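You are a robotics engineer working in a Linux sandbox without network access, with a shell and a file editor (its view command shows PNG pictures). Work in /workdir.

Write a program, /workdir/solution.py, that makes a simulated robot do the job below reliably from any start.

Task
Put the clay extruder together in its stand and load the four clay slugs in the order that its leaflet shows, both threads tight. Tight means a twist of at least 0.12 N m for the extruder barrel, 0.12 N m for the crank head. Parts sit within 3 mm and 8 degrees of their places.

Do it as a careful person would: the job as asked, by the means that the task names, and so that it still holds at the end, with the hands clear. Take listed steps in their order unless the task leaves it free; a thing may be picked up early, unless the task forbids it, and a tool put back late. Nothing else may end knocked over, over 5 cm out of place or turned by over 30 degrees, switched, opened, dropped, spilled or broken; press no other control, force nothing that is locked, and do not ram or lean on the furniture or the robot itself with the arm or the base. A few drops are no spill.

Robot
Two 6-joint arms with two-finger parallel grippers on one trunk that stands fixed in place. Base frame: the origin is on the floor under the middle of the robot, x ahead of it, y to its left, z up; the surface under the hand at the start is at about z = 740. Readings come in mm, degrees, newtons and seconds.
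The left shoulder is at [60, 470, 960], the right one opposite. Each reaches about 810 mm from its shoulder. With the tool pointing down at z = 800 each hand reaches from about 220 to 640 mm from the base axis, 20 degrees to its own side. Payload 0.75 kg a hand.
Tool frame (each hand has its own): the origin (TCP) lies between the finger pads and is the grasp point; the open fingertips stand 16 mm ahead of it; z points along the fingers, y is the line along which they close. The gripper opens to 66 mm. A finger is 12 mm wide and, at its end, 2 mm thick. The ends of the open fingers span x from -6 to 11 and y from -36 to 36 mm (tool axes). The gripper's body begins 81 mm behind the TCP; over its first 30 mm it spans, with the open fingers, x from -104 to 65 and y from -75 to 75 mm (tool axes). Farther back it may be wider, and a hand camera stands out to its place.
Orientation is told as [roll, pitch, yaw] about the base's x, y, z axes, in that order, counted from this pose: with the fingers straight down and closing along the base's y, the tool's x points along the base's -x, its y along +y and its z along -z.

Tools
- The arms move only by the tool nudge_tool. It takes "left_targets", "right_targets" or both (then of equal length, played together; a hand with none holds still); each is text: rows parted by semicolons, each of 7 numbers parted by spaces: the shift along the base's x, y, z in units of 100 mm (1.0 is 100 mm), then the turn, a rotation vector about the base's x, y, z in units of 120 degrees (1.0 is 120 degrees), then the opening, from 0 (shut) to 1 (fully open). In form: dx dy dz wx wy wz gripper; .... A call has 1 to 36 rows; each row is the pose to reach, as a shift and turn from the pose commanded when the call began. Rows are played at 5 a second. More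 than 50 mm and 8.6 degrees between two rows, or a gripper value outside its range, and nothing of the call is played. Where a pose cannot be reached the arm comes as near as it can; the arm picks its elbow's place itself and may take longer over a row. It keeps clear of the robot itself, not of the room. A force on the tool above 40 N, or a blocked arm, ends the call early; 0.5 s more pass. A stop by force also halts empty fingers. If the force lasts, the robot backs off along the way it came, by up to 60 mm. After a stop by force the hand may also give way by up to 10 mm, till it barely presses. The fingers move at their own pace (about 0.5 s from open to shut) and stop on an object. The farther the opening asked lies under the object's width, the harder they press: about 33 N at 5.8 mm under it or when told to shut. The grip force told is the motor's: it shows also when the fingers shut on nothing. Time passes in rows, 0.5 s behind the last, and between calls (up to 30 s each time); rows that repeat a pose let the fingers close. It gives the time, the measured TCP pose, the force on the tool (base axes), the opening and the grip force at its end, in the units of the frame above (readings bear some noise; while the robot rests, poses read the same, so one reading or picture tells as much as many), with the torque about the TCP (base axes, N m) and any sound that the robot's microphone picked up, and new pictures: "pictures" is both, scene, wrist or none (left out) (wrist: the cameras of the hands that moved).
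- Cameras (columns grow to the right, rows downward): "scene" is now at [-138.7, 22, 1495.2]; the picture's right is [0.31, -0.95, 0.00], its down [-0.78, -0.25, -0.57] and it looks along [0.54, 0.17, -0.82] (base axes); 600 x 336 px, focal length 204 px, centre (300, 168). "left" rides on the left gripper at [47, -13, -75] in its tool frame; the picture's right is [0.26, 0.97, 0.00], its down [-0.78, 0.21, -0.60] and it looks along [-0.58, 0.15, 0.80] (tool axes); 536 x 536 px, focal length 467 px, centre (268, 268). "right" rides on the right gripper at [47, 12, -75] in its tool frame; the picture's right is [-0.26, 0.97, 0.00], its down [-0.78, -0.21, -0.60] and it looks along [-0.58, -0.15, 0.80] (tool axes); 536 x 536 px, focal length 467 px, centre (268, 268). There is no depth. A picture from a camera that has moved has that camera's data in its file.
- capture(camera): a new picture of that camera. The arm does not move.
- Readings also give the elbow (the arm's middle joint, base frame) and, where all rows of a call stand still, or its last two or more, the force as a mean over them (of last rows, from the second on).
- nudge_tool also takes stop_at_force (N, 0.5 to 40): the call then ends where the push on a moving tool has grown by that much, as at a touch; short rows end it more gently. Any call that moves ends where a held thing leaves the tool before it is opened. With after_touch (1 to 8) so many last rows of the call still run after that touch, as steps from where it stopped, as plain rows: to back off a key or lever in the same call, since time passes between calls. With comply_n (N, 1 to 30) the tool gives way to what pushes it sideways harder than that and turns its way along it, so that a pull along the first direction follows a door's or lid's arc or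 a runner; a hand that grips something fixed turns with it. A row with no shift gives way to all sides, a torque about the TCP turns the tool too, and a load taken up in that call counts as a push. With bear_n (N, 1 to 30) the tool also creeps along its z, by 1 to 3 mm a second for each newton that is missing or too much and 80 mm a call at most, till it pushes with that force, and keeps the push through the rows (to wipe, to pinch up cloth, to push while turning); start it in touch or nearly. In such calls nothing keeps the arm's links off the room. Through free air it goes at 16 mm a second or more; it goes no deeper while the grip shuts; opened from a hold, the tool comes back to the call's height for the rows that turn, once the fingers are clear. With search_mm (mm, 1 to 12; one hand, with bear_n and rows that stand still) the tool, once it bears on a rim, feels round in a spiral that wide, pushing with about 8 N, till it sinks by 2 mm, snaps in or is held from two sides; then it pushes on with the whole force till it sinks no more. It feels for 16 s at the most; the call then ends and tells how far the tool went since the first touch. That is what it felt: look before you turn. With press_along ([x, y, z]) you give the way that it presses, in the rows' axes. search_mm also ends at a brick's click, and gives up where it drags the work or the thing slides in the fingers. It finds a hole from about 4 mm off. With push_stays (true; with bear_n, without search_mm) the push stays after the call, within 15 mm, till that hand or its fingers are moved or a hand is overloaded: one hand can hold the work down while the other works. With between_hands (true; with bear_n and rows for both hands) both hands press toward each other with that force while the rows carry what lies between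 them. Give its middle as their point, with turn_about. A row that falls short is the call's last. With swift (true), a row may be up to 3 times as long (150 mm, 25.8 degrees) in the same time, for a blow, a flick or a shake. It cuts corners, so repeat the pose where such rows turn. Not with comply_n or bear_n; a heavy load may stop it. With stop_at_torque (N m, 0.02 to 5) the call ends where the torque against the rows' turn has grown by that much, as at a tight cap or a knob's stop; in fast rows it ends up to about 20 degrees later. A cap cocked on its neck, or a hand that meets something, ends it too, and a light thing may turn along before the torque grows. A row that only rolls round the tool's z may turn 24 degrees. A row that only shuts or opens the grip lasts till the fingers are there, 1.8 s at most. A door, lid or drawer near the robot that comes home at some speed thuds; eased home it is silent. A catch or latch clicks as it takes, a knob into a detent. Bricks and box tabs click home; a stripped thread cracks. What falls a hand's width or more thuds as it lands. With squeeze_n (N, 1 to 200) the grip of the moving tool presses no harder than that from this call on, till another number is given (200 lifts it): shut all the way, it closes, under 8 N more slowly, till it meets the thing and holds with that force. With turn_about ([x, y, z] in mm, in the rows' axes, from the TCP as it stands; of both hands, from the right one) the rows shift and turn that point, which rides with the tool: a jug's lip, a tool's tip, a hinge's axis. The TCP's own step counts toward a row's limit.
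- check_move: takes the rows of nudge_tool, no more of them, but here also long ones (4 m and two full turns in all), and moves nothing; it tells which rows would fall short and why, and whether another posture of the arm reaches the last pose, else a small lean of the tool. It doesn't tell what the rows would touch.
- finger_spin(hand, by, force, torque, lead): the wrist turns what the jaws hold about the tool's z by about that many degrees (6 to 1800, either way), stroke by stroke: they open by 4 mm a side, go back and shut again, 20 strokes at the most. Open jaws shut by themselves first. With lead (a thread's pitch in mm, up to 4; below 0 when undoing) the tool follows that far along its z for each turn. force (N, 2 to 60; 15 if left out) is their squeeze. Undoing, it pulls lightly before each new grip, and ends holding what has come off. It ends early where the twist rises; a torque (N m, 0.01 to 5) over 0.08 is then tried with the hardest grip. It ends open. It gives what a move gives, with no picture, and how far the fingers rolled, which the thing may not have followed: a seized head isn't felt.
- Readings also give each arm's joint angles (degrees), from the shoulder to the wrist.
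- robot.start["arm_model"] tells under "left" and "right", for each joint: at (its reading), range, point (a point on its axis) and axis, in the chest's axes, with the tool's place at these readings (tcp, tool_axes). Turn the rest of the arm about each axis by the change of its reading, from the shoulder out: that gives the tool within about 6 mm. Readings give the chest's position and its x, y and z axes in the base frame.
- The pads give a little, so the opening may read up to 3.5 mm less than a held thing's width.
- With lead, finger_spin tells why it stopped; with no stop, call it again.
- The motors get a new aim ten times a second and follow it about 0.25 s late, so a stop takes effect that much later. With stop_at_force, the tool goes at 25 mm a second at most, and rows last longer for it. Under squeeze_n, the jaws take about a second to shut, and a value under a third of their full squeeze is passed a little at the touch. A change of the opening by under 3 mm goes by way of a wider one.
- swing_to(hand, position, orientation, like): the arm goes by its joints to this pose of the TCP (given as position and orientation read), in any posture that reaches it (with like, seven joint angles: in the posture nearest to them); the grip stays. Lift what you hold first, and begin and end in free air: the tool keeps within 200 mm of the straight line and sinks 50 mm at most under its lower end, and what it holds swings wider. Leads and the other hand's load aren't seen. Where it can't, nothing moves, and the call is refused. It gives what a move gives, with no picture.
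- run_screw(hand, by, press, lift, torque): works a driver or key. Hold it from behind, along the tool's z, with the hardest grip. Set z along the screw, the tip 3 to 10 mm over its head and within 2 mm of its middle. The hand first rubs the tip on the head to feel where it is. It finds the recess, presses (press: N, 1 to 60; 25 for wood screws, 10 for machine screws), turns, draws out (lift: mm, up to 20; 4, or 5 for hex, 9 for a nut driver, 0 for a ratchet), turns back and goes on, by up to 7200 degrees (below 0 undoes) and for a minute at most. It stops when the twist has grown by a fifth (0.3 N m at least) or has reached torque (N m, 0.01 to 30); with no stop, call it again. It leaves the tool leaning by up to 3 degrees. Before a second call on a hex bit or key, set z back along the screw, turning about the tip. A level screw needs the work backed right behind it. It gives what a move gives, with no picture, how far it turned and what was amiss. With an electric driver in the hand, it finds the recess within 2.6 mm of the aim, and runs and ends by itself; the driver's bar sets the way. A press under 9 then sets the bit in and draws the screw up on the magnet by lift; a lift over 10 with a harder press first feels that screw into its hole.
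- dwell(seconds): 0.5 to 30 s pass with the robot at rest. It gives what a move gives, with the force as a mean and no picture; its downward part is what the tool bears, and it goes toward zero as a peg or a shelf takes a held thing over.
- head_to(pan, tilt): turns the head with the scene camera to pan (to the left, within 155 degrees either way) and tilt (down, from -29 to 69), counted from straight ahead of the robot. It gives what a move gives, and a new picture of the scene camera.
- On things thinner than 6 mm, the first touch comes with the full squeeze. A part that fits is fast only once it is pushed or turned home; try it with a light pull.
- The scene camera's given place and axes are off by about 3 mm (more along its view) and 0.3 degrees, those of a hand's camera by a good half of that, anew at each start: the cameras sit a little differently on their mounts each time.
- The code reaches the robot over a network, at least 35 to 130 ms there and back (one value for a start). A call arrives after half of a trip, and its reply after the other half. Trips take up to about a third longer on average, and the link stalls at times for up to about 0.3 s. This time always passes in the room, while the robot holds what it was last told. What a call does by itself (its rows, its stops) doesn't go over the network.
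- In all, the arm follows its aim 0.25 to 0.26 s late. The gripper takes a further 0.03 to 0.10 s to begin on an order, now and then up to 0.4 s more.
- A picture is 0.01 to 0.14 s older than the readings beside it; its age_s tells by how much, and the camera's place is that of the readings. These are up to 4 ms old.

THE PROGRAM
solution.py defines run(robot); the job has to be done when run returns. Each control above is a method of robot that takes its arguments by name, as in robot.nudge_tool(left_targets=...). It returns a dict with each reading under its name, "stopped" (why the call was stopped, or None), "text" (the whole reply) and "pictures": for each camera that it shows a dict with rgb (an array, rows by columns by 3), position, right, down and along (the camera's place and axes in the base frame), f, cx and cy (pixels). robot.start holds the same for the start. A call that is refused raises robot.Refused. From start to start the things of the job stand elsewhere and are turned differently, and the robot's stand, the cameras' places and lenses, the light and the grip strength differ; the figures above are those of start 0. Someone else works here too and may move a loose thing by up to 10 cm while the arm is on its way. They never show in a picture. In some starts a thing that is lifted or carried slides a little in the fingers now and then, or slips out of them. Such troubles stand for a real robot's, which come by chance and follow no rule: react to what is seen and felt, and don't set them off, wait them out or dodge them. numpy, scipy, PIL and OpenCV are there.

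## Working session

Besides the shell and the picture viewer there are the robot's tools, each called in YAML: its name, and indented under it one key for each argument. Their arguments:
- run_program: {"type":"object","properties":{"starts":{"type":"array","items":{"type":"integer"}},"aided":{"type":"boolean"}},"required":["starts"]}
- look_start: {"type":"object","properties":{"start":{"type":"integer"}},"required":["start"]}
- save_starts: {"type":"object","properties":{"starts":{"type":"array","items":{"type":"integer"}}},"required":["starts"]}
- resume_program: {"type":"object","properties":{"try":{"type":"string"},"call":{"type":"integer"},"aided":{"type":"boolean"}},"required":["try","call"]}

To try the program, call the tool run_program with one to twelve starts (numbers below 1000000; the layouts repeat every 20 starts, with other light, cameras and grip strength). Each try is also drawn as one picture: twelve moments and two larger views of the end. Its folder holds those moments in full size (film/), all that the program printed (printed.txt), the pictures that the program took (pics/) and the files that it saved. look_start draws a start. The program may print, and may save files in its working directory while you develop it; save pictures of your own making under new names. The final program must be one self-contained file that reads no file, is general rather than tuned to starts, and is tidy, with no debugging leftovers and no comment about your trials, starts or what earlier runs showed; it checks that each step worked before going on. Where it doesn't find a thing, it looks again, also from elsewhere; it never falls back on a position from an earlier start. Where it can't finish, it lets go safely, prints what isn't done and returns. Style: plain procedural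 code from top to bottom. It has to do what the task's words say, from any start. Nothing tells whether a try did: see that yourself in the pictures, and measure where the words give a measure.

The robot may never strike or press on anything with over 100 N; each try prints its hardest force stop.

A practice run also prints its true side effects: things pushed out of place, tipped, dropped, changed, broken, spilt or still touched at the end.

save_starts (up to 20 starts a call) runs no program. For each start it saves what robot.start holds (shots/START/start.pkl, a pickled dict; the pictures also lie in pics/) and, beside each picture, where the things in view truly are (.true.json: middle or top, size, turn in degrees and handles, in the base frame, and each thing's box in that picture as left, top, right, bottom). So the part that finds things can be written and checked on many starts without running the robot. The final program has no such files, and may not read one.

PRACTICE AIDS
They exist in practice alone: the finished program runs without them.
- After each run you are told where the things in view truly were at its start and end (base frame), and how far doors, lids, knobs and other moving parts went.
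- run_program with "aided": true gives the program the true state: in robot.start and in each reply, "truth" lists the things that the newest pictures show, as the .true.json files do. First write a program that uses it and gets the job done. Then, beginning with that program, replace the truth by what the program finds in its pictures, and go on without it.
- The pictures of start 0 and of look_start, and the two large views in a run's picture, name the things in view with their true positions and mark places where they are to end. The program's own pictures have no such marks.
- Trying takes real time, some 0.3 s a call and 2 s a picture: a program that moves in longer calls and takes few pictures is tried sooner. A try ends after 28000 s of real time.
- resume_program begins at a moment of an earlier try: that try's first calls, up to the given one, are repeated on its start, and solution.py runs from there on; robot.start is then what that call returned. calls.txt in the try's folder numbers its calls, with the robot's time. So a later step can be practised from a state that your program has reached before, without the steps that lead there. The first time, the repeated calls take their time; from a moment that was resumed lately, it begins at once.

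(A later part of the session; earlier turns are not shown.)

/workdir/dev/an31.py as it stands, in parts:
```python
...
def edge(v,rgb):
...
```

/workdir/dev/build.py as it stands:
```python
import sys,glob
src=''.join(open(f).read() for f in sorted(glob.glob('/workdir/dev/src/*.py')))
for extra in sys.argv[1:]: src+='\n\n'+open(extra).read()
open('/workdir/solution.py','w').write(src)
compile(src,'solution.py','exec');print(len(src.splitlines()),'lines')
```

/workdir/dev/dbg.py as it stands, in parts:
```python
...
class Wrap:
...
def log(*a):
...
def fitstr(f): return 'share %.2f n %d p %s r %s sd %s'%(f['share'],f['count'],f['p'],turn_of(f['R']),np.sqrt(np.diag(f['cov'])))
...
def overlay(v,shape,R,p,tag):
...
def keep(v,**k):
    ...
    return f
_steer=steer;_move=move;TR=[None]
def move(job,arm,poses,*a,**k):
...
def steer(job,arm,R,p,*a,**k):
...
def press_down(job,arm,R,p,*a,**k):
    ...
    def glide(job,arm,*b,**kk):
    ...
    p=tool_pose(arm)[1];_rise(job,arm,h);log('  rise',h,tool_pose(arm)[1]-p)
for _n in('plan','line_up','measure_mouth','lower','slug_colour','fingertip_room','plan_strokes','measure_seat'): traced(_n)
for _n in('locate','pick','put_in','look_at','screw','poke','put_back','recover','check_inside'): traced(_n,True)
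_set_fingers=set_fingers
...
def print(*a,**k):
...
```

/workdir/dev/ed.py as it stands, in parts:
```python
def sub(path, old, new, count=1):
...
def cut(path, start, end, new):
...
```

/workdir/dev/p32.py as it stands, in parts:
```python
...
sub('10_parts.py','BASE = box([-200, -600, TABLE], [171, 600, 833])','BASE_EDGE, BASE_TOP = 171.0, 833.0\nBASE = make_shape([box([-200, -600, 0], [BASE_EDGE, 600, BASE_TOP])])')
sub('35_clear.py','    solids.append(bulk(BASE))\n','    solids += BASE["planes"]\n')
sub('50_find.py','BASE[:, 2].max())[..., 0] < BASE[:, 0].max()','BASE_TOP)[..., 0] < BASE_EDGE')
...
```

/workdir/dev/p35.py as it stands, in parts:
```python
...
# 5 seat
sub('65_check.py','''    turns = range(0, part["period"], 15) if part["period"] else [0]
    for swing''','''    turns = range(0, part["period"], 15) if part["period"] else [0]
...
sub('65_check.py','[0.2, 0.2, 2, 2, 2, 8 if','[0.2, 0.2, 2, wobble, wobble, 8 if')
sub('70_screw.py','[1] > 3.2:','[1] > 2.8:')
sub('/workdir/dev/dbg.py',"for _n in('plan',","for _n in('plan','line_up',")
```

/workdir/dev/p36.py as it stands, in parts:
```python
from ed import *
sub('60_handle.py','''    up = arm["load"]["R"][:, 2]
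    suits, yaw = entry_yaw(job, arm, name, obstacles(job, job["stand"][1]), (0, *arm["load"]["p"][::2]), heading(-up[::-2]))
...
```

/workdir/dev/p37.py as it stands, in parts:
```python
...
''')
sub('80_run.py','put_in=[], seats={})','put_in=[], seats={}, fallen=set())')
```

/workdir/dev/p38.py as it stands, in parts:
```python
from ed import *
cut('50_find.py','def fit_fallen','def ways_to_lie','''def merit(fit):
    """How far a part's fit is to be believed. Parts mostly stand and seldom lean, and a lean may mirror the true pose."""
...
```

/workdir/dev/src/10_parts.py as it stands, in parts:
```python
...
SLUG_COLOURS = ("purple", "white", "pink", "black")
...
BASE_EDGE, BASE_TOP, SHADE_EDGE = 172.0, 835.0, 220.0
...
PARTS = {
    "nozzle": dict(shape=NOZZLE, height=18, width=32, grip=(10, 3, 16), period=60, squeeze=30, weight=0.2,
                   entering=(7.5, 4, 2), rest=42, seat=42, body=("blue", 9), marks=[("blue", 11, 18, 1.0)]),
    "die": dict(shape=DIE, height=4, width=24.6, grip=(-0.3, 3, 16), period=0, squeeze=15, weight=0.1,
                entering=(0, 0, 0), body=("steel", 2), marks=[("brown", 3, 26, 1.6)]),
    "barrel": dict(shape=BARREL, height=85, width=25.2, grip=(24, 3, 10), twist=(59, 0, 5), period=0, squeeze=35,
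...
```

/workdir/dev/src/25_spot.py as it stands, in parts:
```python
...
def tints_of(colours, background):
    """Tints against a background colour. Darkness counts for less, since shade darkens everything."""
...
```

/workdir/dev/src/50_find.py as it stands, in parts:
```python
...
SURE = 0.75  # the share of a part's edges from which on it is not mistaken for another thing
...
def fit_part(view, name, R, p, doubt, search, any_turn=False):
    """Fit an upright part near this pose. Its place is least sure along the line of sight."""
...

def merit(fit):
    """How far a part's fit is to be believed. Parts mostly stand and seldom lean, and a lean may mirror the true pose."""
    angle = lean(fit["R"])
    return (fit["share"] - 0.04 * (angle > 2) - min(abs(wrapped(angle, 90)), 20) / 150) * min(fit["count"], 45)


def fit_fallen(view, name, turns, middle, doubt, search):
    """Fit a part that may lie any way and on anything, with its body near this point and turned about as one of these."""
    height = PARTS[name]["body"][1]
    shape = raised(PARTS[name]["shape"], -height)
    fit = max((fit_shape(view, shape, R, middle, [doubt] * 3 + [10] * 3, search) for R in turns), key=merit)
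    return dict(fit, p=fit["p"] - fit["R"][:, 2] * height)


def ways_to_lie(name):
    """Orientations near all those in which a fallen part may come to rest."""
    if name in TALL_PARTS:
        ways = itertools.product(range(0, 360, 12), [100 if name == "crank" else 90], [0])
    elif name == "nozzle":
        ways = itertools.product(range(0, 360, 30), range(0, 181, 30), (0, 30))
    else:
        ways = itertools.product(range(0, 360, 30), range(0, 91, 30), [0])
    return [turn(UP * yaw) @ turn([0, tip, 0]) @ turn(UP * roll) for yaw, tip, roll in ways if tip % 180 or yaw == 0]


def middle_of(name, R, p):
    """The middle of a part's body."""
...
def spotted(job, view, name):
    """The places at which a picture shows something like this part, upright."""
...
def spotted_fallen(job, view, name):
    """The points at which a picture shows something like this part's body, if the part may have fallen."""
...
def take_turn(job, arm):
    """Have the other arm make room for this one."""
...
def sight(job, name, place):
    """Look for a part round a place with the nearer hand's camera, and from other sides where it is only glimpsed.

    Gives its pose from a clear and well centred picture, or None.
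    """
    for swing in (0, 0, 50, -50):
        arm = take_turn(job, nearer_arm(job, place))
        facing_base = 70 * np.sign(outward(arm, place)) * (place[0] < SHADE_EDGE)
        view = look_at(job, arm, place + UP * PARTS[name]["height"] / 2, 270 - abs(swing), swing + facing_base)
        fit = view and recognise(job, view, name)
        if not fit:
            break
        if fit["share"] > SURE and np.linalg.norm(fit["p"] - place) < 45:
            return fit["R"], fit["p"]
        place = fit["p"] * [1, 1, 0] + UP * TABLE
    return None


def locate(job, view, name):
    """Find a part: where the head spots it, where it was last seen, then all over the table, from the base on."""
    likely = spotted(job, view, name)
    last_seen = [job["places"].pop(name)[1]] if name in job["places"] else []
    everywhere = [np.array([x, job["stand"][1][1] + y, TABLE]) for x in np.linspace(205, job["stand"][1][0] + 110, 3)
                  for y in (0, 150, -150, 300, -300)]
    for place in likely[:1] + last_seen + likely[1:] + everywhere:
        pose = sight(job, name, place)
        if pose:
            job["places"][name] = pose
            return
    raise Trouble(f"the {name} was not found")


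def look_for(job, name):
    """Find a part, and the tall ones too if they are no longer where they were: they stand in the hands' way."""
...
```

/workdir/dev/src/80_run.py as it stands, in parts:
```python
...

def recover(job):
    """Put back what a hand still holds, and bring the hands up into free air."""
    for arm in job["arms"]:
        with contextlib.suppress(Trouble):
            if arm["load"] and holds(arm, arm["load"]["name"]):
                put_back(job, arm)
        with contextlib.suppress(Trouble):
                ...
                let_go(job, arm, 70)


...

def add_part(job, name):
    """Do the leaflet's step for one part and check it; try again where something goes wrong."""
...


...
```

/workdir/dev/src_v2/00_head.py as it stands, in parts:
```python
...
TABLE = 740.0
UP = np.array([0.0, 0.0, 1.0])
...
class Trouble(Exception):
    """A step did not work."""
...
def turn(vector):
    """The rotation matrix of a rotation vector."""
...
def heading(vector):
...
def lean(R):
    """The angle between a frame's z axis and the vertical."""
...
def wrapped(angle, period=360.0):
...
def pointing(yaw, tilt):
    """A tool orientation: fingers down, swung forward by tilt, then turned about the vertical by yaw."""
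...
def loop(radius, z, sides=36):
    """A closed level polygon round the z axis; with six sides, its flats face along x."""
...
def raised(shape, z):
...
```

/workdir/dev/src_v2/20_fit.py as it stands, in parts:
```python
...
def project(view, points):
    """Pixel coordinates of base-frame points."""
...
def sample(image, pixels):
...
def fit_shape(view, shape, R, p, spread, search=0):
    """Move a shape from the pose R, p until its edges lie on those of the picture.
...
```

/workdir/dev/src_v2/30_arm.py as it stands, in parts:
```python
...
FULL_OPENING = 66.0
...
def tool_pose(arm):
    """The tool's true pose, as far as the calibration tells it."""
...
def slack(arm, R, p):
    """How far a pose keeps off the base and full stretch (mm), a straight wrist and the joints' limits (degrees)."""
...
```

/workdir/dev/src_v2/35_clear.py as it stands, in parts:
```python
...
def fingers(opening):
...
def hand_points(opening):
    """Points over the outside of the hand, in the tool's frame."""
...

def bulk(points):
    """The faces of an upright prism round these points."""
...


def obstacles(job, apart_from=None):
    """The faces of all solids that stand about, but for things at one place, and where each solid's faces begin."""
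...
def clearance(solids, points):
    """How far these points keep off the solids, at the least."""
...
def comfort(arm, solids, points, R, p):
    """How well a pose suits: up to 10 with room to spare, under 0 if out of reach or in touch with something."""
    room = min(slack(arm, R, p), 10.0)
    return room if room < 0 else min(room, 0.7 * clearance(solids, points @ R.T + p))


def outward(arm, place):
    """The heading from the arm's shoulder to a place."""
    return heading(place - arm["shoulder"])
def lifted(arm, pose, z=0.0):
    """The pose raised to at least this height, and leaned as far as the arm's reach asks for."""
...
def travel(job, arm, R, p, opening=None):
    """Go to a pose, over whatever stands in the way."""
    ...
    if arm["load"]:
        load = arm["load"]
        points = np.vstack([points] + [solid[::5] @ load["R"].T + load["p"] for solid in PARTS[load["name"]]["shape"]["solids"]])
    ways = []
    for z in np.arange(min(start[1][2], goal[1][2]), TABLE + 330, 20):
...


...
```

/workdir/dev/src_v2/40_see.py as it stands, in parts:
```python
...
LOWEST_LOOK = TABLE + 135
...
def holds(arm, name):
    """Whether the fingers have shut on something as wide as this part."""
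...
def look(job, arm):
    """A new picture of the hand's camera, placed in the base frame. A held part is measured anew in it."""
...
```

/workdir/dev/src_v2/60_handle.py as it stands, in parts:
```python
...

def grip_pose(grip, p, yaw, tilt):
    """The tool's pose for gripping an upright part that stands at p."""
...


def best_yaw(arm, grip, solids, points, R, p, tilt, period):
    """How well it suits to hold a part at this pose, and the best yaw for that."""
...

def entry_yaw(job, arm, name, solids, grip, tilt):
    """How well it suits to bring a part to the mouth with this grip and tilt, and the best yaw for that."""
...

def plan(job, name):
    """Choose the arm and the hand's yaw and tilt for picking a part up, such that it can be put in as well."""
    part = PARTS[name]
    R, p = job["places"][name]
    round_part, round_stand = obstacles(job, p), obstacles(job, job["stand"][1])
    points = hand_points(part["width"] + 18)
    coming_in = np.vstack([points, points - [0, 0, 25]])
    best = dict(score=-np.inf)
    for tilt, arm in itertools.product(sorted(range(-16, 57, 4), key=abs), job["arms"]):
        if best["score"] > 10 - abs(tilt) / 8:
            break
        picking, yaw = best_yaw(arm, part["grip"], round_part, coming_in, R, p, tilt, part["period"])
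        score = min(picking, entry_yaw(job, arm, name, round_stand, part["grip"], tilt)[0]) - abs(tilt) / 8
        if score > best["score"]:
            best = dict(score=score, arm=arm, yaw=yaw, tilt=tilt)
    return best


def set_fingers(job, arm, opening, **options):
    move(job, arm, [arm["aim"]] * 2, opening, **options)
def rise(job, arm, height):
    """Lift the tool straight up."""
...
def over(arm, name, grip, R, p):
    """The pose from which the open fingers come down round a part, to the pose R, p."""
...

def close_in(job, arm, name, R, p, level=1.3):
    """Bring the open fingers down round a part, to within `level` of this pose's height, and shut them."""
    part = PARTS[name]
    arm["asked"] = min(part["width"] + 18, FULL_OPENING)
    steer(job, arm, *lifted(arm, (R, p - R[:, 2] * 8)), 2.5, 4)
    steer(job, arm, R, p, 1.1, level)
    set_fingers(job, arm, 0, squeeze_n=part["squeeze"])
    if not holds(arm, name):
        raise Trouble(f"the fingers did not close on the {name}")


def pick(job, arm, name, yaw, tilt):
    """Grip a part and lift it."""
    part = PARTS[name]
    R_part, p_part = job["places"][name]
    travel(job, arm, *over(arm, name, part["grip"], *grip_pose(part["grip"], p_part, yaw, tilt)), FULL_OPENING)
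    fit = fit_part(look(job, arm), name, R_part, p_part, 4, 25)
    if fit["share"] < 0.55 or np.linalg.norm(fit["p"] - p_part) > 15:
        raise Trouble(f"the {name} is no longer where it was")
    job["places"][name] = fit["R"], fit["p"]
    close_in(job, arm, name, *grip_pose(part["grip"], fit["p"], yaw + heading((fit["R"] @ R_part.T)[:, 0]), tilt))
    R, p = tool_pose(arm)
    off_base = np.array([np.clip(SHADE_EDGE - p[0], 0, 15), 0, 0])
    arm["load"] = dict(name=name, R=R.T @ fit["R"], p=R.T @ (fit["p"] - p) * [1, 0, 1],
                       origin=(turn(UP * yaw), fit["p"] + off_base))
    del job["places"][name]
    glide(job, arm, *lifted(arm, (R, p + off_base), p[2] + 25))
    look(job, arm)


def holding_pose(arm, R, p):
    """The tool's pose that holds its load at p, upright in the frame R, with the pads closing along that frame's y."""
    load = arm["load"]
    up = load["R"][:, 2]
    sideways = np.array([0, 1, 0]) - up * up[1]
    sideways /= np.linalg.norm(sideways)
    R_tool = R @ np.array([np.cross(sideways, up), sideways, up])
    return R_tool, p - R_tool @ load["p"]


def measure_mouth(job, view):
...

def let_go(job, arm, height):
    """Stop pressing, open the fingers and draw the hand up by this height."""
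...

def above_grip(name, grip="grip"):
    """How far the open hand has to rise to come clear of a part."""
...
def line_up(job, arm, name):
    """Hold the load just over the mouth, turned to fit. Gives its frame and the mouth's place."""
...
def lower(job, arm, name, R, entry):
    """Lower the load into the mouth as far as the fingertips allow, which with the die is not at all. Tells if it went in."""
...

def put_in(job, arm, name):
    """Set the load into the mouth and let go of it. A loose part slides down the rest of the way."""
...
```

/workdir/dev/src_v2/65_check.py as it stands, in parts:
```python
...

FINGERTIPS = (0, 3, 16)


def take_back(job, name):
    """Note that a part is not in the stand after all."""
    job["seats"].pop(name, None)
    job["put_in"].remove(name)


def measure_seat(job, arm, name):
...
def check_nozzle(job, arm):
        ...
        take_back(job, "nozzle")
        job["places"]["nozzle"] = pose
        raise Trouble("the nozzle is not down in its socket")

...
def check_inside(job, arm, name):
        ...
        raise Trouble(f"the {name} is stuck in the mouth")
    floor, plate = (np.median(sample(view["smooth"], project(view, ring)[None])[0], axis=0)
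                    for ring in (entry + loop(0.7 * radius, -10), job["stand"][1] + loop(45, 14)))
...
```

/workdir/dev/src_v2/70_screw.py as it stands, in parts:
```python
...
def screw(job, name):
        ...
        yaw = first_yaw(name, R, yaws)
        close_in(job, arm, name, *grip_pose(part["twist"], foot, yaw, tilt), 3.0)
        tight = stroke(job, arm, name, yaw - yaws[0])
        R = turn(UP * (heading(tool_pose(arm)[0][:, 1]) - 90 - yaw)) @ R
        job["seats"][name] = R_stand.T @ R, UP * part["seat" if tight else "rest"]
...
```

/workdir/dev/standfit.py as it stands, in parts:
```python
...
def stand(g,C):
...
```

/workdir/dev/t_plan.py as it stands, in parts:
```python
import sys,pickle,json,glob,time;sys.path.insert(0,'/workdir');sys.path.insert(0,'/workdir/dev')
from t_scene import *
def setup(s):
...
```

```bash
cd /workdir/dev; cat > p39.py <<'EOF'
from ed import *
cut('50_find.py','def merit','def ways_to_lie','''def merit(fit):
    """How far a part's fit is to be believed. Parts seldom lean, and a leaning fit may be the true pose's mirror image."""
    return (fit["share"] - min(abs(wrapped(lean(fit["R"]), 90)), 20) / 150) * min(fit["count"], 45)


def fit_fallen(view, name, turns, middle, doubt, search):
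    """Fit a part that may lie any way and on anything, with its body near this point and turned about as one of these.

    So free a fit meets more edges by chance, which is taken off its share.
    """
    height = PARTS[name]["body"][1]
    shape = raised(PARTS[name]["shape"], -height)
    fit = max((fit_shape(view, shape, R, middle, [doubt] * 3 + [10] * 3, search) for R in turns), key=merit)
    return dict(fit, p=fit["p"] - fit["R"][:, 2] * height, share=fit["share"] - 0.08)


''')
sub('50_find.py','''        if fit["share"] > SURE and np.linalg.norm(fit["p"] - place) < 45:
            return fit["R"], fit["p"]
        place = fit["p"] * [1, 1, 0] + UP * TABLE
''','''        before, place = place, np.append(middle_of(name, fit["R"], fit["p"])[:2], TABLE)
        if fit["share"] > SURE and np.linalg.norm((place - before)[:2]) < 45:
            return fit["R"], fit["p"]
''')
sub('50_find.py','''    likely = spotted(job, view, name)
    last_seen = [job["places"].pop(name)[1]] if name in job["places"] else []
''','''    likely = spotted_fallen(job, view, name) + spotted(job, view, name)
    last_seen = [job["places"].pop(name)[1]] if name in job["places"] else []
''')
sub('50_find.py','''        pose = sight(job, name, place)
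''','''        pose = sight(job, name, np.append(place[:2], TABLE))
''')
sub('50_find.py','''    raise Trouble(f"the {name} was not found")''','''    job["fallen"].add(name)
    raise Trouble(f"the {name} was not found")''')
# comfort with the table
sub('35_clear.py','''    room = min(slack(arm, R, p), 10.0)
    return room if room < 0 else min(room, 0.7 * clearance(solids, points @ R.T + p))
''','''    room = min(slack(arm, R, p), 10.0)
    if room < 0:
        return room
    over_table = (points[points[:, 2] < -25] @ R[2]).min() + p[2] - TABLE
    return min(room, 0.7 * over_table, 0.7 * clearance(solids, points @ R.T + p))
''')
sub('35_clear.py','''        load = arm["load"]
        points = np.vstack([points] + [solid[::5] @ load["R"].T + load["p"] for solid in PARTS[load["name"]]["shape"]["solids"]])
''','''        points = np.vstack([points, load_points(arm["load"])[::5]])
''')
sub('35_clear.py','''def bulk(points):''','''def load_points(load):
    """The corners of a held part, in the tool's frame."""
    return np.vstack(PARTS[load["name"]]["shape"]["solids"]) @ load["R"].T + load["p"]


def bulk(points):''')
# handle
cut('60_handle.py','def grip_pose','def best_yaw','''def tool_place(grip, R, p):
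    """The tool's position for gripping, turned as R, at the point p."""
    return p - R @ [grip[1], 0, grip[2]]


def grip_pose(grip, p, yaw, tilt):
    """The tool's pose for gripping an upright part that stands at p."""
    R = pointing(yaw, tilt)
    return R, tool_place(grip, R, p + UP * grip[0])


''')
cut('60_handle.py','def plan(job','def set_fingers','''def plan(job, name):
    """Choose the arm and how to turn the tool for picking a part up, such that it can be put in as well."""
    part = PARTS[name]
    R, p = job["places"][name]
    round_part, round_stand = obstacles(job, p), obstacles(job, job["stand"][1])
    points = hand_points(part["width"] + 18)
    coming_in = np.vstack([points, points - [0, 0, 25]])
    best = dict(score=-np.inf)
    for tilt, arm in itertools.product(sorted(range(-16, 57, 4), key=abs), job["arms"]):
        if best["score"] > 10 - abs(tilt) / 8:
            break
        picking, yaw = best_yaw(arm, part["grip"], round_part, coming_in, R, p, tilt, part["period"])
        score = min(picking, entry_yaw(job, arm, name, round_stand, part["grip"], tilt)[0]) - abs(tilt) / 8
        if score > best["score"]:
            best = dict(score=score, arm=arm, R=pointing(yaw, tilt))
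    return best


''')
cut('60_handle.py','def close_in','def holding_pose','''def close_in(job, arm, name, R, p, level=1.3):
    """Bring the open fingers down round a part, to within `level` of this pose's height."""
    arm["asked"] = min(PARTS[name]["width"] + 18, FULL_OPENING)
    steer(job, arm, *lifted(arm, (R, p - R[:, 2] * 8)), 2.5, 4)
    steer(job, arm, R, p, 1.1, level)


def shut_on(job, arm, name):
    set_fingers(job, arm, 0, squeeze_n=PARTS[name]["squeeze"])
    if not holds(arm, name):
        raise Trouble(f"the fingers did not close on the {name}")


def pick(job, arm, name, grip, R):
    """Grip a part with the tool turned as R, and lift it. Near the base, it is drawn out from under its edge."""
    R_part, p_part = job["places"][name]
    travel(job, arm, *over(arm, name, grip, R, tool_place(grip, R, p_part + R_part[:, 2] * grip[0])), FULL_OPENING)
    view = look(job, arm)
    if name in job["fallen"]:
        fit = fit_fallen(view, name, [R_part], middle_of(name, R_part, p_part), 4, 25)
    else:
        fit = fit_part(view, name, R_part, p_part, 4, 25)
    if fit["share"] < 0.55 or np.linalg.norm(fit["p"] - p_part) > 20:
        raise Trouble(f"the {name} is no longer where it was")
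    job["places"][name] = fit["R"], fit["p"]
    R = fit["R"] @ R_part.T @ R
    p = tool_place(grip, R, fit["p"] + fit["R"][:, 2] * grip[0])
    if name == "die" and name in job["fallen"]:
        close_in(job, arm, name, R, p + UP * 5)
        press_down(job, arm, R, p - UP * 3, 0.5)
    else:
        close_in(job, arm, name, R, p)
    shut_on(job, arm, name)
    R, p = tool_pose(arm)
    off_base = np.array([np.clip(SHADE_EDGE - p[0], 0, 15), 0, 0])
    arm["load"] = dict(name=name, R=R.T @ fit["R"], p=R.T @ (fit["p"] - p) * [1, 0, 1],
                       origin=(turn(UP * (heading(R[:, 1]) - 90)), fit["p"] + off_base))
    del job["places"][name]
    glide(job, arm, *lifted(arm, (R, p + off_base), p[2] + 25))


''')
sub('70_screw.py','''yaw, tilt), 3.0)
''','''yaw, tilt), 3.0)
        shut_on(job, arm, name)
''')
cut('60_handle.py','def let_go','def above_grip','''def let_go(job, arm, height, back=0.0):
    """Stop pressing, open the fingers, and draw the hand so far back along them and then up by this height."""
    arm["load"] = None
    glide(job, arm, *tool_pose(arm))
    set_fingers(job, arm, FULL_OPENING)
    if back:
        R, p = tool_pose(arm)
        glide(job, arm, *lifted(arm, (R, p - R[:, 2] * back)))
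    rise(job, arm, height)


''')
cut('60_handle.py','def put_in',None,'''def note_put_in(job, arm):
    """Note that the load is now in the stand."""
    name = arm["load"]["name"]
    if "rest" in PARTS[name]:
        turned = heading((job["stand"][0].T @ tool_pose(arm)[0] @ arm["load"]["R"])[:, 0])
        job["seats"][name] = turn(UP * turned * (name == "crank")), UP * PARTS[name]["rest"]
    job["put_in"].append(name)


def put_in(job, arm, name):
    """Set the load into the mouth and let go of it. A loose part slides down the rest of the way."""
    look(job, arm)
    for _ in range(3):
        if lower(job, arm, name, *line_up(job, arm, name)):
            break
        rise(job, arm, 20)
    else:
        raise Trouble(f"the {name} did not go in")
    note_put_in(job, arm)
    let_go(job, arm, above_grip(name))


def set_down(job, arm, frame, place):
    """Set the load down on a place, upright in this frame, and let go of it."""
    load = arm["load"]
    R = holding_pose(arm, frame, place)[0]
    middle = R @ middle_of(load["name"], load["R"], load["p"])
    p = place - [middle[0], middle[1], (load_points(load) @ R[2]).min()]
    rise(job, arm, 25)
    travel(job, arm, *lifted(arm, (R, p + UP * 15)))
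    press_down(job, arm, R, p - UP * 3, 0.0)
    job["places"][load["name"]] = R @ load["R"], R @ load["p"] + p
    let_go(job, arm, above_grip(load["name"]), 25)


# ---------------------------------------------------------------- standing a fallen part up

def clear_place(job, arm, solids):
    """A place on the table that has room round it and lies well within the arm's reach."""
    places = job["stand"][1] + [(x, y, 0) for x in range(-120, 101, 20) for y in range(-260, 261, 20)]
    return max(places, key=lambda place: min(clearance(solids, place + UP * 5), 70)
               - abs(np.linalg.norm((place - arm["shoulder"])[:2]) - 450) / 8)


def settling(name, angle):
    """What it costs to let go of a part that leans by this angle: the least if it surely drops on its foot."""
    quarters = round(abs(angle) / 90)
    tipping = heading([PARTS[name]["height"], PARTS[name]["width"]])
    off = abs(wrapped(angle, 90))
    return 7 * quarters + off / 15 if off < (90 - tipping if quarters == 1 else tipping) / 2 else np.inf


def plan_turning(job, name, grip):
    """Choose how to grip a fallen part, and where and how to set it down so that it ends as near upright as can be."""
    part = PARTS[name]
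    R_part, middle = job["places"][name][0], middle_of(name, *job["places"][name])
    solids, points = obstacles(job, middle), hand_points(part["width"] + 18)
    ends = [R_part] if "seat" in part else [R_part, R_part @ turn([180, 0, 0])]
    best = dict(score=-np.inf)
    for arm in job["arms"]:
        place = clear_place(job, arm, solids)
        settings = [(*best_yaw(arm, grip, solids, points, np.eye(3), place, tilt, 0), tilt) for tilt in range(-50, 81, 5)]
        for end, yaw, tilt in itertools.product(ends, range(0, 360, 30 if part["period"] else 10), range(-180, 180, 5)):
            R = end @ pointing(yaw, tilt)
            if R[2, 2] > -0.55 or abs(R[2, 1]) > 0.15:
                continue
            picking = comfort(arm, solids, points, R, tool_place(grip, R, middle))
            for setting, set_yaw, set_tilt in settings:
                score = min(picking, setting) - settling(name, wrapped(tilt - set_tilt)) - R[2, 2] + np.cos(np.radians(set_tilt))
                if min(picking, setting) > 2 and score > best["score"]:
                    best = dict(score=score, arm=arm, end=end, R=R, place=place,
                                frame=turn(UP * set_yaw) @ turn([0, tilt - set_tilt, 0]))
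    return best


def turn_over(job, name):
    """Pick a fallen part up and set it down upright, or else so that it can be stood up next time."""
    grip = PARTS[name]["body"][1], 3, 16 if name == "die" else 12
    choice = plan_turning(job, name, grip)
    if "arm" not in choice:
        raise Trouble(f"the {name} lies where no hand can grip it")
    arm = take_turn(job, choice["arm"])
    job["places"][name] = choice["end"], middle_of(name, *job["places"][name]) - choice["end"][:, 2] * grip[0]
    pick(job, arm, name, grip, choice["R"])
    arm["load"]["origin"] = choice["frame"], choice["place"]
    set_down(job, arm, *arm["load"]["origin"])
''')
# checks
sub('65_check.py','''FINGERTIPS = (0, 3, 16)
''','''FINGERTIPS = (0, 3, 16)
# How red and how blue the bore looks against the stand's plate, by the part that is uppermost in it.
BORE_TINTS = dict(nozzle=(-0.35, 0.55), die=(0.19, 0.07), white=(0.19, 0.07), black=(0.19, 0.07), purple=(0.19, 0.31),
                  pink=(0.58, 0.25), piston=(0.38, -0.76))
''')
sub('65_check.py','''    job["put_in"].remove(name)
''','''    job["put_in"].remove(name)
    job["fallen"].add(name)
''')
sub('65_check.py','''        job["places"]["nozzle"] = pose
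''','''        job.update(places=dict(job["places"], nozzle=pose), perched=True)
''')
cut('65_check.py','    floor, plate = ',None,'''    rings = np.vstack([loop(share * radius, -10) for share in (0.65, 0.76, 0.87)])
    bore, plate = (sample(view["smooth"], project(view, points)[None])[0] for points in (entry + rings, job["stand"][1] + loop(45, 14)))
    seen = tints_of(bore, np.median(plate, axis=0)).mean(0)[:2]
    if np.linalg.norm(seen - BORE_TINTS[name]) > 1.5 * min(np.linalg.norm(seen - tint) for tint in BORE_TINTS.values()):
        take_back(job, name)
        raise Trouble(f"the {name} doesn't show in the bore")
''')
cut('80_run.py','def recover','def add_part','''def note_loss(job, arm):
    """Note that the load has left the fingers. Over the mouth it may have dropped in, which the step's check will show."""
    name = arm["load"]["name"]
    R, p = tool_pose(arm)
    place = np.append((R @ arm["load"]["p"] + p)[:2], TABLE)
    job["fallen"].add(name)
    if np.linalg.norm(place - job["stand"][1]) < 25:
        note_put_in(job, arm)
    else:
        job["places"][name] = np.eye(3), place
    arm["load"] = None


def recover(job):
    """Put back what a hand still holds, and bring the hands up into free air."""
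    for arm in job["arms"]:
        with contextlib.suppress(Trouble):
            if arm["load"] and holds(arm, arm["load"]["name"]):
                set_down(job, arm, *arm["load"]["origin"])
        if arm["load"]:
            note_loss(job, arm)
        with contextlib.suppress(Trouble):
            if arm["asked"] < FULL_OPENING or arm["read"][1][2] < LOWEST_LOOK:
                let_go(job, arm, 70)


def find_upright(job, name):
    """Find a part, and stand it up if it has fallen over."""
    for _ in range(5):
        look_for(job, name)
        if lean(job["places"][name][0]) < 12:
            return
        turn_over(job, name)
    raise Trouble(f"the {name} does not stay upright")


def fetch(job, name):
    """Find a part, pick it up and put it into the stand."""
    if not job.pop("perched", False):
        find_upright(job, name)
    choice = plan(job, name)
    arm = take_turn(job, choice["arm"])
    pick(job, arm, name, PARTS[name]["grip"], choice["R"])
    put_in(job, arm, name)


''')
sub('/workdir/dev/dbg.py',"'put_back',","'set_down','turn_over','note_loss',")
sub('/workdir/dev/dbg.py',"for _n in('plan',","for _n in('plan_turning','plan',")
sub('/workdir/dev/dbg.py',"_steer=steer;","""_fit_fallen=fit_fallen
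def fit_fallen(view,name,turns,*a):
    f=_fit_fallen(view,name,turns,*a);shape=PARTS[name]['shape'];who='fallen'
    log('  fit fallen',name,'lean %.0f hd %.0f'%(lean(f['R']),heading(f['R'][:,2])),fitstr(f),'from',a[0])
    if f['share']>0.5 or len(turns)==1: overlay(view,shape,f['R'],f['p'],who+' %.2f'%f['share']);keep(view,who=who,fit=f,shape=shape)
    return f
_steer=steer;""")
EOF
python3 p39.py; cd ..; cat > dev/t_turn.py <<'EOF'
import sys;sys.path.insert(0,'/workdir/dev')
from t_plan import *
np.set_printoptions(precision=0,suppress=True,linewidth=200)
rng=np.random.default_rng(int(sys.argv[1]))
for k in range(int(sys.argv[2])):
    s=int(rng.integers(20));job,pos=setup(s);name=['nozzle','nozzle','pink','piston','barrel','crank','die'][k%7]
    ORDER=('nozzle','die','barrel',*SLUG_COLOURS,'piston','crank');i=ORDER.index(name)
    job['places']={n:pos[n] for n in ORDER[i:] if n in pos}
    for n in ORDER[:i]:
        if 'seat' in PARTS[n]: job['seats'][n]=np.eye(3),UP*PARTS[n]['seat']
    tip=[180,90,90,90,90,100,17][k%7];R=turn(UP*rng.uniform(0,360))@turn([0,tip,0])
    while True:
        m=pos.get(name,pos['barrel'])[1]*[1,1,0]+np.r_[rng.normal(0,50,2),TABLE]
        if m[0]>max(200,job['stand'][1][0]-225) and clearance(obstacles(dict(job,places={n:v for n,v in job['places'].items() if n!=name})),np.array([m+UP*5]))>20: break
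    h=PARTS[name]['body'][1];z=-((np.vstack(PARTS[name]['shape']['solids'])-UP*h)@R[2]).min();m=m+UP*z
    job['places'][name]=R,m-R[:,2]*h;t=time.time()
    c=plan_turning(job,name,(h,3,16 if name=='die' else 12))
    if 'arm' not in c: print(s,name,tip,m,'NONE');continue
    Rs=c['frame']@c['end'].T@c['R']
    print(s,name,tip,m,'hd %.0f'%heading(R[:,2]),c['arm']['side'],'score %.1f'%c['score'],'pick lean %.0f'%(180-lean(c['R'])),'ends %.0f'%lean(c['frame']),'place',c['place'][:2],'%.1fs'%(time.time()-t),flush=True)
EOF
python3 dev/build.py; timeout 550 python3 dev/t_turn.py 1 42
```

```text
1628 linesTraceback (most recent call last):
  File "/workdir/dev/t_turn.py", line 17, in <module>
    c=plan_turning(job,name,(h,3,16 if name=='die' else 12))
  File "/workdir/solution.py", line 1333, in plan_turning
    place = clear_place(job, arm, solids)
  File "/workdir/solution.py", line 1313, in clear_place
    return max(places, key=lambda place: min(clearance(solids, place + UP * 5), 70)
               - abs(np.linalg.norm((place - arm["shoulder"])[:2]) - 450) / 8)
  File "/workdir/solution.py", line 1313, in <lambda>
    return max(places, key=lambda place: min(clearance(solids, place + UP * 5), 70)
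                                             ~~~~~~~~~^^^^^^^^^^^^^^^^^^^^^^^^
  File "/workdir/solution.py", line 700, in clearance
    return np.maximum.reduceat(points @ planes[:, :3].T + planes[:, 3], firsts, axis=1).min()
           ~~~~~~~~~~~~~~~~~~~^^^^^^^^^^^^^^^^^^^^^^^^^^^^^^^^^^^^^^^^^^^^^^^^^^^^^^^^^
numpy.exceptions.AxisError: axis 1 is out of bounds for array of dimension 1
```

```bash
cd /workdir; sed -i 's/min(clearance(solids, place + UP \* 5), 70)/min(clearance(solids, place + loop(5, 5, 4)), 70)/' dev/src/60_handle.py; python3 dev/build.py; timeout 550 python3 dev/t_turn.py 1 42
```

```text
1628 lines
9 nozzle 180 [555.  53. 749.] hd -18 left score 1.7 pick lean 40 ends 100 place [485. 325.] 2.5s
10 nozzle 90 [553. -20. 756.] hd 112 left score 4.9 pick lean 45 ends 5 place [485. 325.] 1.6s
5 pink 90 [335.   3. 749.] hd -162 right score 9.3 pick lean 20 ends 25 place [ 325. -105.] 3.2s
8 piston 90 [ 281. -151.  749.] hd -166 right score 10.0 pick lean 40 ends 20 place [ 415. -195.] 2.0s
2 barrel 90 [ 353. -210.  755.] hd 163 right score 5.8 pick lean 30 ends 0 place [ 475. -155.] 2.0s
6 crank 100 [427. 178. 758.] hd 73 left score 10.1 pick lean 55 ends 10 place [475. 295.] 1.3s
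1 die 17 [ 532. -305.  745.] hd 175 right score 12.0 pick lean 7 ends 0 place [ 465. -275.] 2.8s
5 nozzle 180 [522. -16. 749.] hd -99 right score -9.6 pick lean 25 ends 180 place [ 385. -205.] 2.8s
14 nozzle 90 [ 454. -166.  756.] hd -11 right score 9.3 pick lean 20 ends 25 place [ 465. -275.] 1.5s
3 pink 90 [365. 108. 749.] hd -136 left score 10.3 pick lean 50 ends 5 place [355. 125.] 2.9s
15 piston 90 [343.  -4. 749.] hd 14 left score 8.0 pick lean 30 ends 20 place [325. 105.] 2.8s
18 barrel 90 [ 400. -297.  755.] NONE
4 crank 100 [412. 234. 758.] hd 94 left score 5.0 pick lean 5 ends 90 place [485. 325.] 2.1s
11 die 17 [ 313. -223.  745.] hd -176 right score 12.0 pick lean 7 ends 0 place [ 455. -265.] 4.3s
10 nozzle 180 [547. -34. 749.] hd -114 right score 3.2 pick lean 40 ends 95 place [ 445. -175.] 1.6s
16 nozzle 90 [571. -95. 756.] NONE
12 pink 90 [373. -77. 749.] hd 3 right score 10.4 pick lean 40 ends 5 place [275. -75.] 2.8s
5 piston 90 [579.  55. 749.] NONE
15 barrel 90 [ 565. -343.  755.] NONE
8 crank 100 [351. 113. 758.] hd -29 left score 5.0 pick lean 5 ends 90 place [435. 225.] 1.4s
1 die 17 [ 492. -251.  745.] hd 88 right score 12.0 pick lean 7 ends 0 place [ 465. -275.] 3.4s
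13 nozzle 180 [ 377. -150.  749.] hd -61 right score 3.9 pick lean 45 ends 100 place [ 305. -135.] 3.3s
9 nozzle 90 [560. 141. 756.] hd 135 left score 9.1 pick lean 25 ends 30 place [485. 325.] 2.2s
3 pink 90 [371.  59. 749.] hd 64 left score 8.9 pick lean 20 ends 25 place [355. 125.] 2.9s
12 piston 90 [ 457. -132.  749.] hd -132 right score 5.0 pick lean 0 ends 90 place [275. -75.] 2.4s
2 barrel 90 [ 318. -152.  755.] NONE
6 crank 100 [501. 197. 758.] hd -68 left score 5.0 pick lean 5 ends 90 place [475. 295.] 1.3s
12 die 17 [268. -88. 745.] hd 71 right score 12.0 pick lean 12 ends 0 place [275. -75.] 5.2s
17 nozzle 180 [ 327. -108.  749.] hd -85 right score 3.2 pick lean 35 ends 100 place [ 465. -275.] 3.4s
5 nozzle 90 [607. -71. 756.] NONE
11 pink 90 [425.  43. 749.] hd 161 left score 5.0 pick lean 30 ends 10 place [275.  75.] 2.4s
7 piston 90 [277.   7. 749.] hd 73 left score 9.9 pick lean 30 ends 15 place [485. 355.] 2.6s
14 barrel 90 [ 334. -196.  755.] NONE
6 crank 100 [431. 136. 758.] hd -75 left score 5.0 pick lean 5 ends 90 place [475. 295.] 1.3s
6 die 17 [ 490. -186.  745.] hd -112 right score 12.0 pick lean 7 ends 0 place [ 435. -225.] 3.1s
18 nozzle 180 [ 622. -186.  749.] hd 176 right score 3.1 pick lean 40 ends 95 place [ 455. -165.] 2.6s
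18 nozzle 90 [ 528. -194.  756.] hd -77 right score 10.2 pick lean 50 ends 5 place [ 455. -165.] 2.4s
10 pink 90 [382. 242. 749.] hd -171 left score 9.4 pick lean 30 ends 15 place [485. 325.] 2.9s
9 piston 90 [283. -15. 749.] hd 106 right score 10.4 pick lean 40 ends 5 place [305. -95.] 2.7s
8 barrel 90 [318. 161. 755.] NONE
12 crank 100 [389. 292. 758.] hd 111 left score 5.0 pick lean 5 ends 90 place [435. 245.] 2.0s
10 die 17 [449. -97. 745.] hd 72 right score 12.0 pick lean 7 ends 0 place [305. -95.] 3.6s
```

```bash
cd /workdir && ls dev dev/src && wc -l dev/src/*.py solution.py
```

```text
dev:
an1.py
an10.py
an11.py
an12.py
an13.py
an14.py
an15.py
an16.py
an18.py
an18b.py
an19.py
an2.py
an20.py
an21.py
an22.py
an23.py
an24.py
an25.py
an26.py
an27.py
an3.py
an30.py
an31.py
an32.pkl
an32.py
an33.py
an34.py
an35.py
an36.py
an37.py
an38.py
an4.py
an40.py
an41.pkl
an41.py
an42.py
an43.py
an44.py
an5.py
an6.py
an7.py
an8.py
an9.py
build.py
calfit.py
calib.pkl
calls.py
cj.py
cl.py
crop.py
dbg.py
e1.py
e2.py
e3.py
e4.py
e_survey.py
ed.py
exp1.py
exp2.py
exp3.py
fing.py
fingerfit.py
kin.py
lg.sh
mont.py
ov.py
p30.py
p31.py
p32.py
p33.py
p34.py
p35.py
p36.py
p37.py
p38.py
p39.py
partfit.py
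partfit2.py
pics.py
plot.py
shapefit.py
show.py
src
src_v1
src_v2
standfit.py
standfit2.py
standposes.pkl
t.py
t_leaf.py
t_plan.py
t_plan2.py
t_scene.py
t_spot.py
t_turn.py
table.py
vis0.py
x_ck.py
x_drop.py
x_settle.py
zoom.py
zoom2.py

dev/src:
00_head.py
10_parts.py
20_fit.py
25_spot.py
30_arm.py
35_clear.py
40_see.py
50_find.py
60_handle.py
65_check.py
70_screw.py
80_run.py
    96 dev/src/00_head.py
    61 dev/src/10_parts.py
   137 dev/src/20_fit.py
   140 dev/src/25_spot.py
   209 dev/src/30_arm.py
   112 dev/src/35_clear.py
   135 dev/src/40_see.py
   179 dev/src/50_find.py
   289 dev/src/60_handle.py
    89 dev/src/65_check.py
    92 dev/src/70_screw.py
    89 dev/src/80_run.py
  1628 solution.py
  3256 total
```

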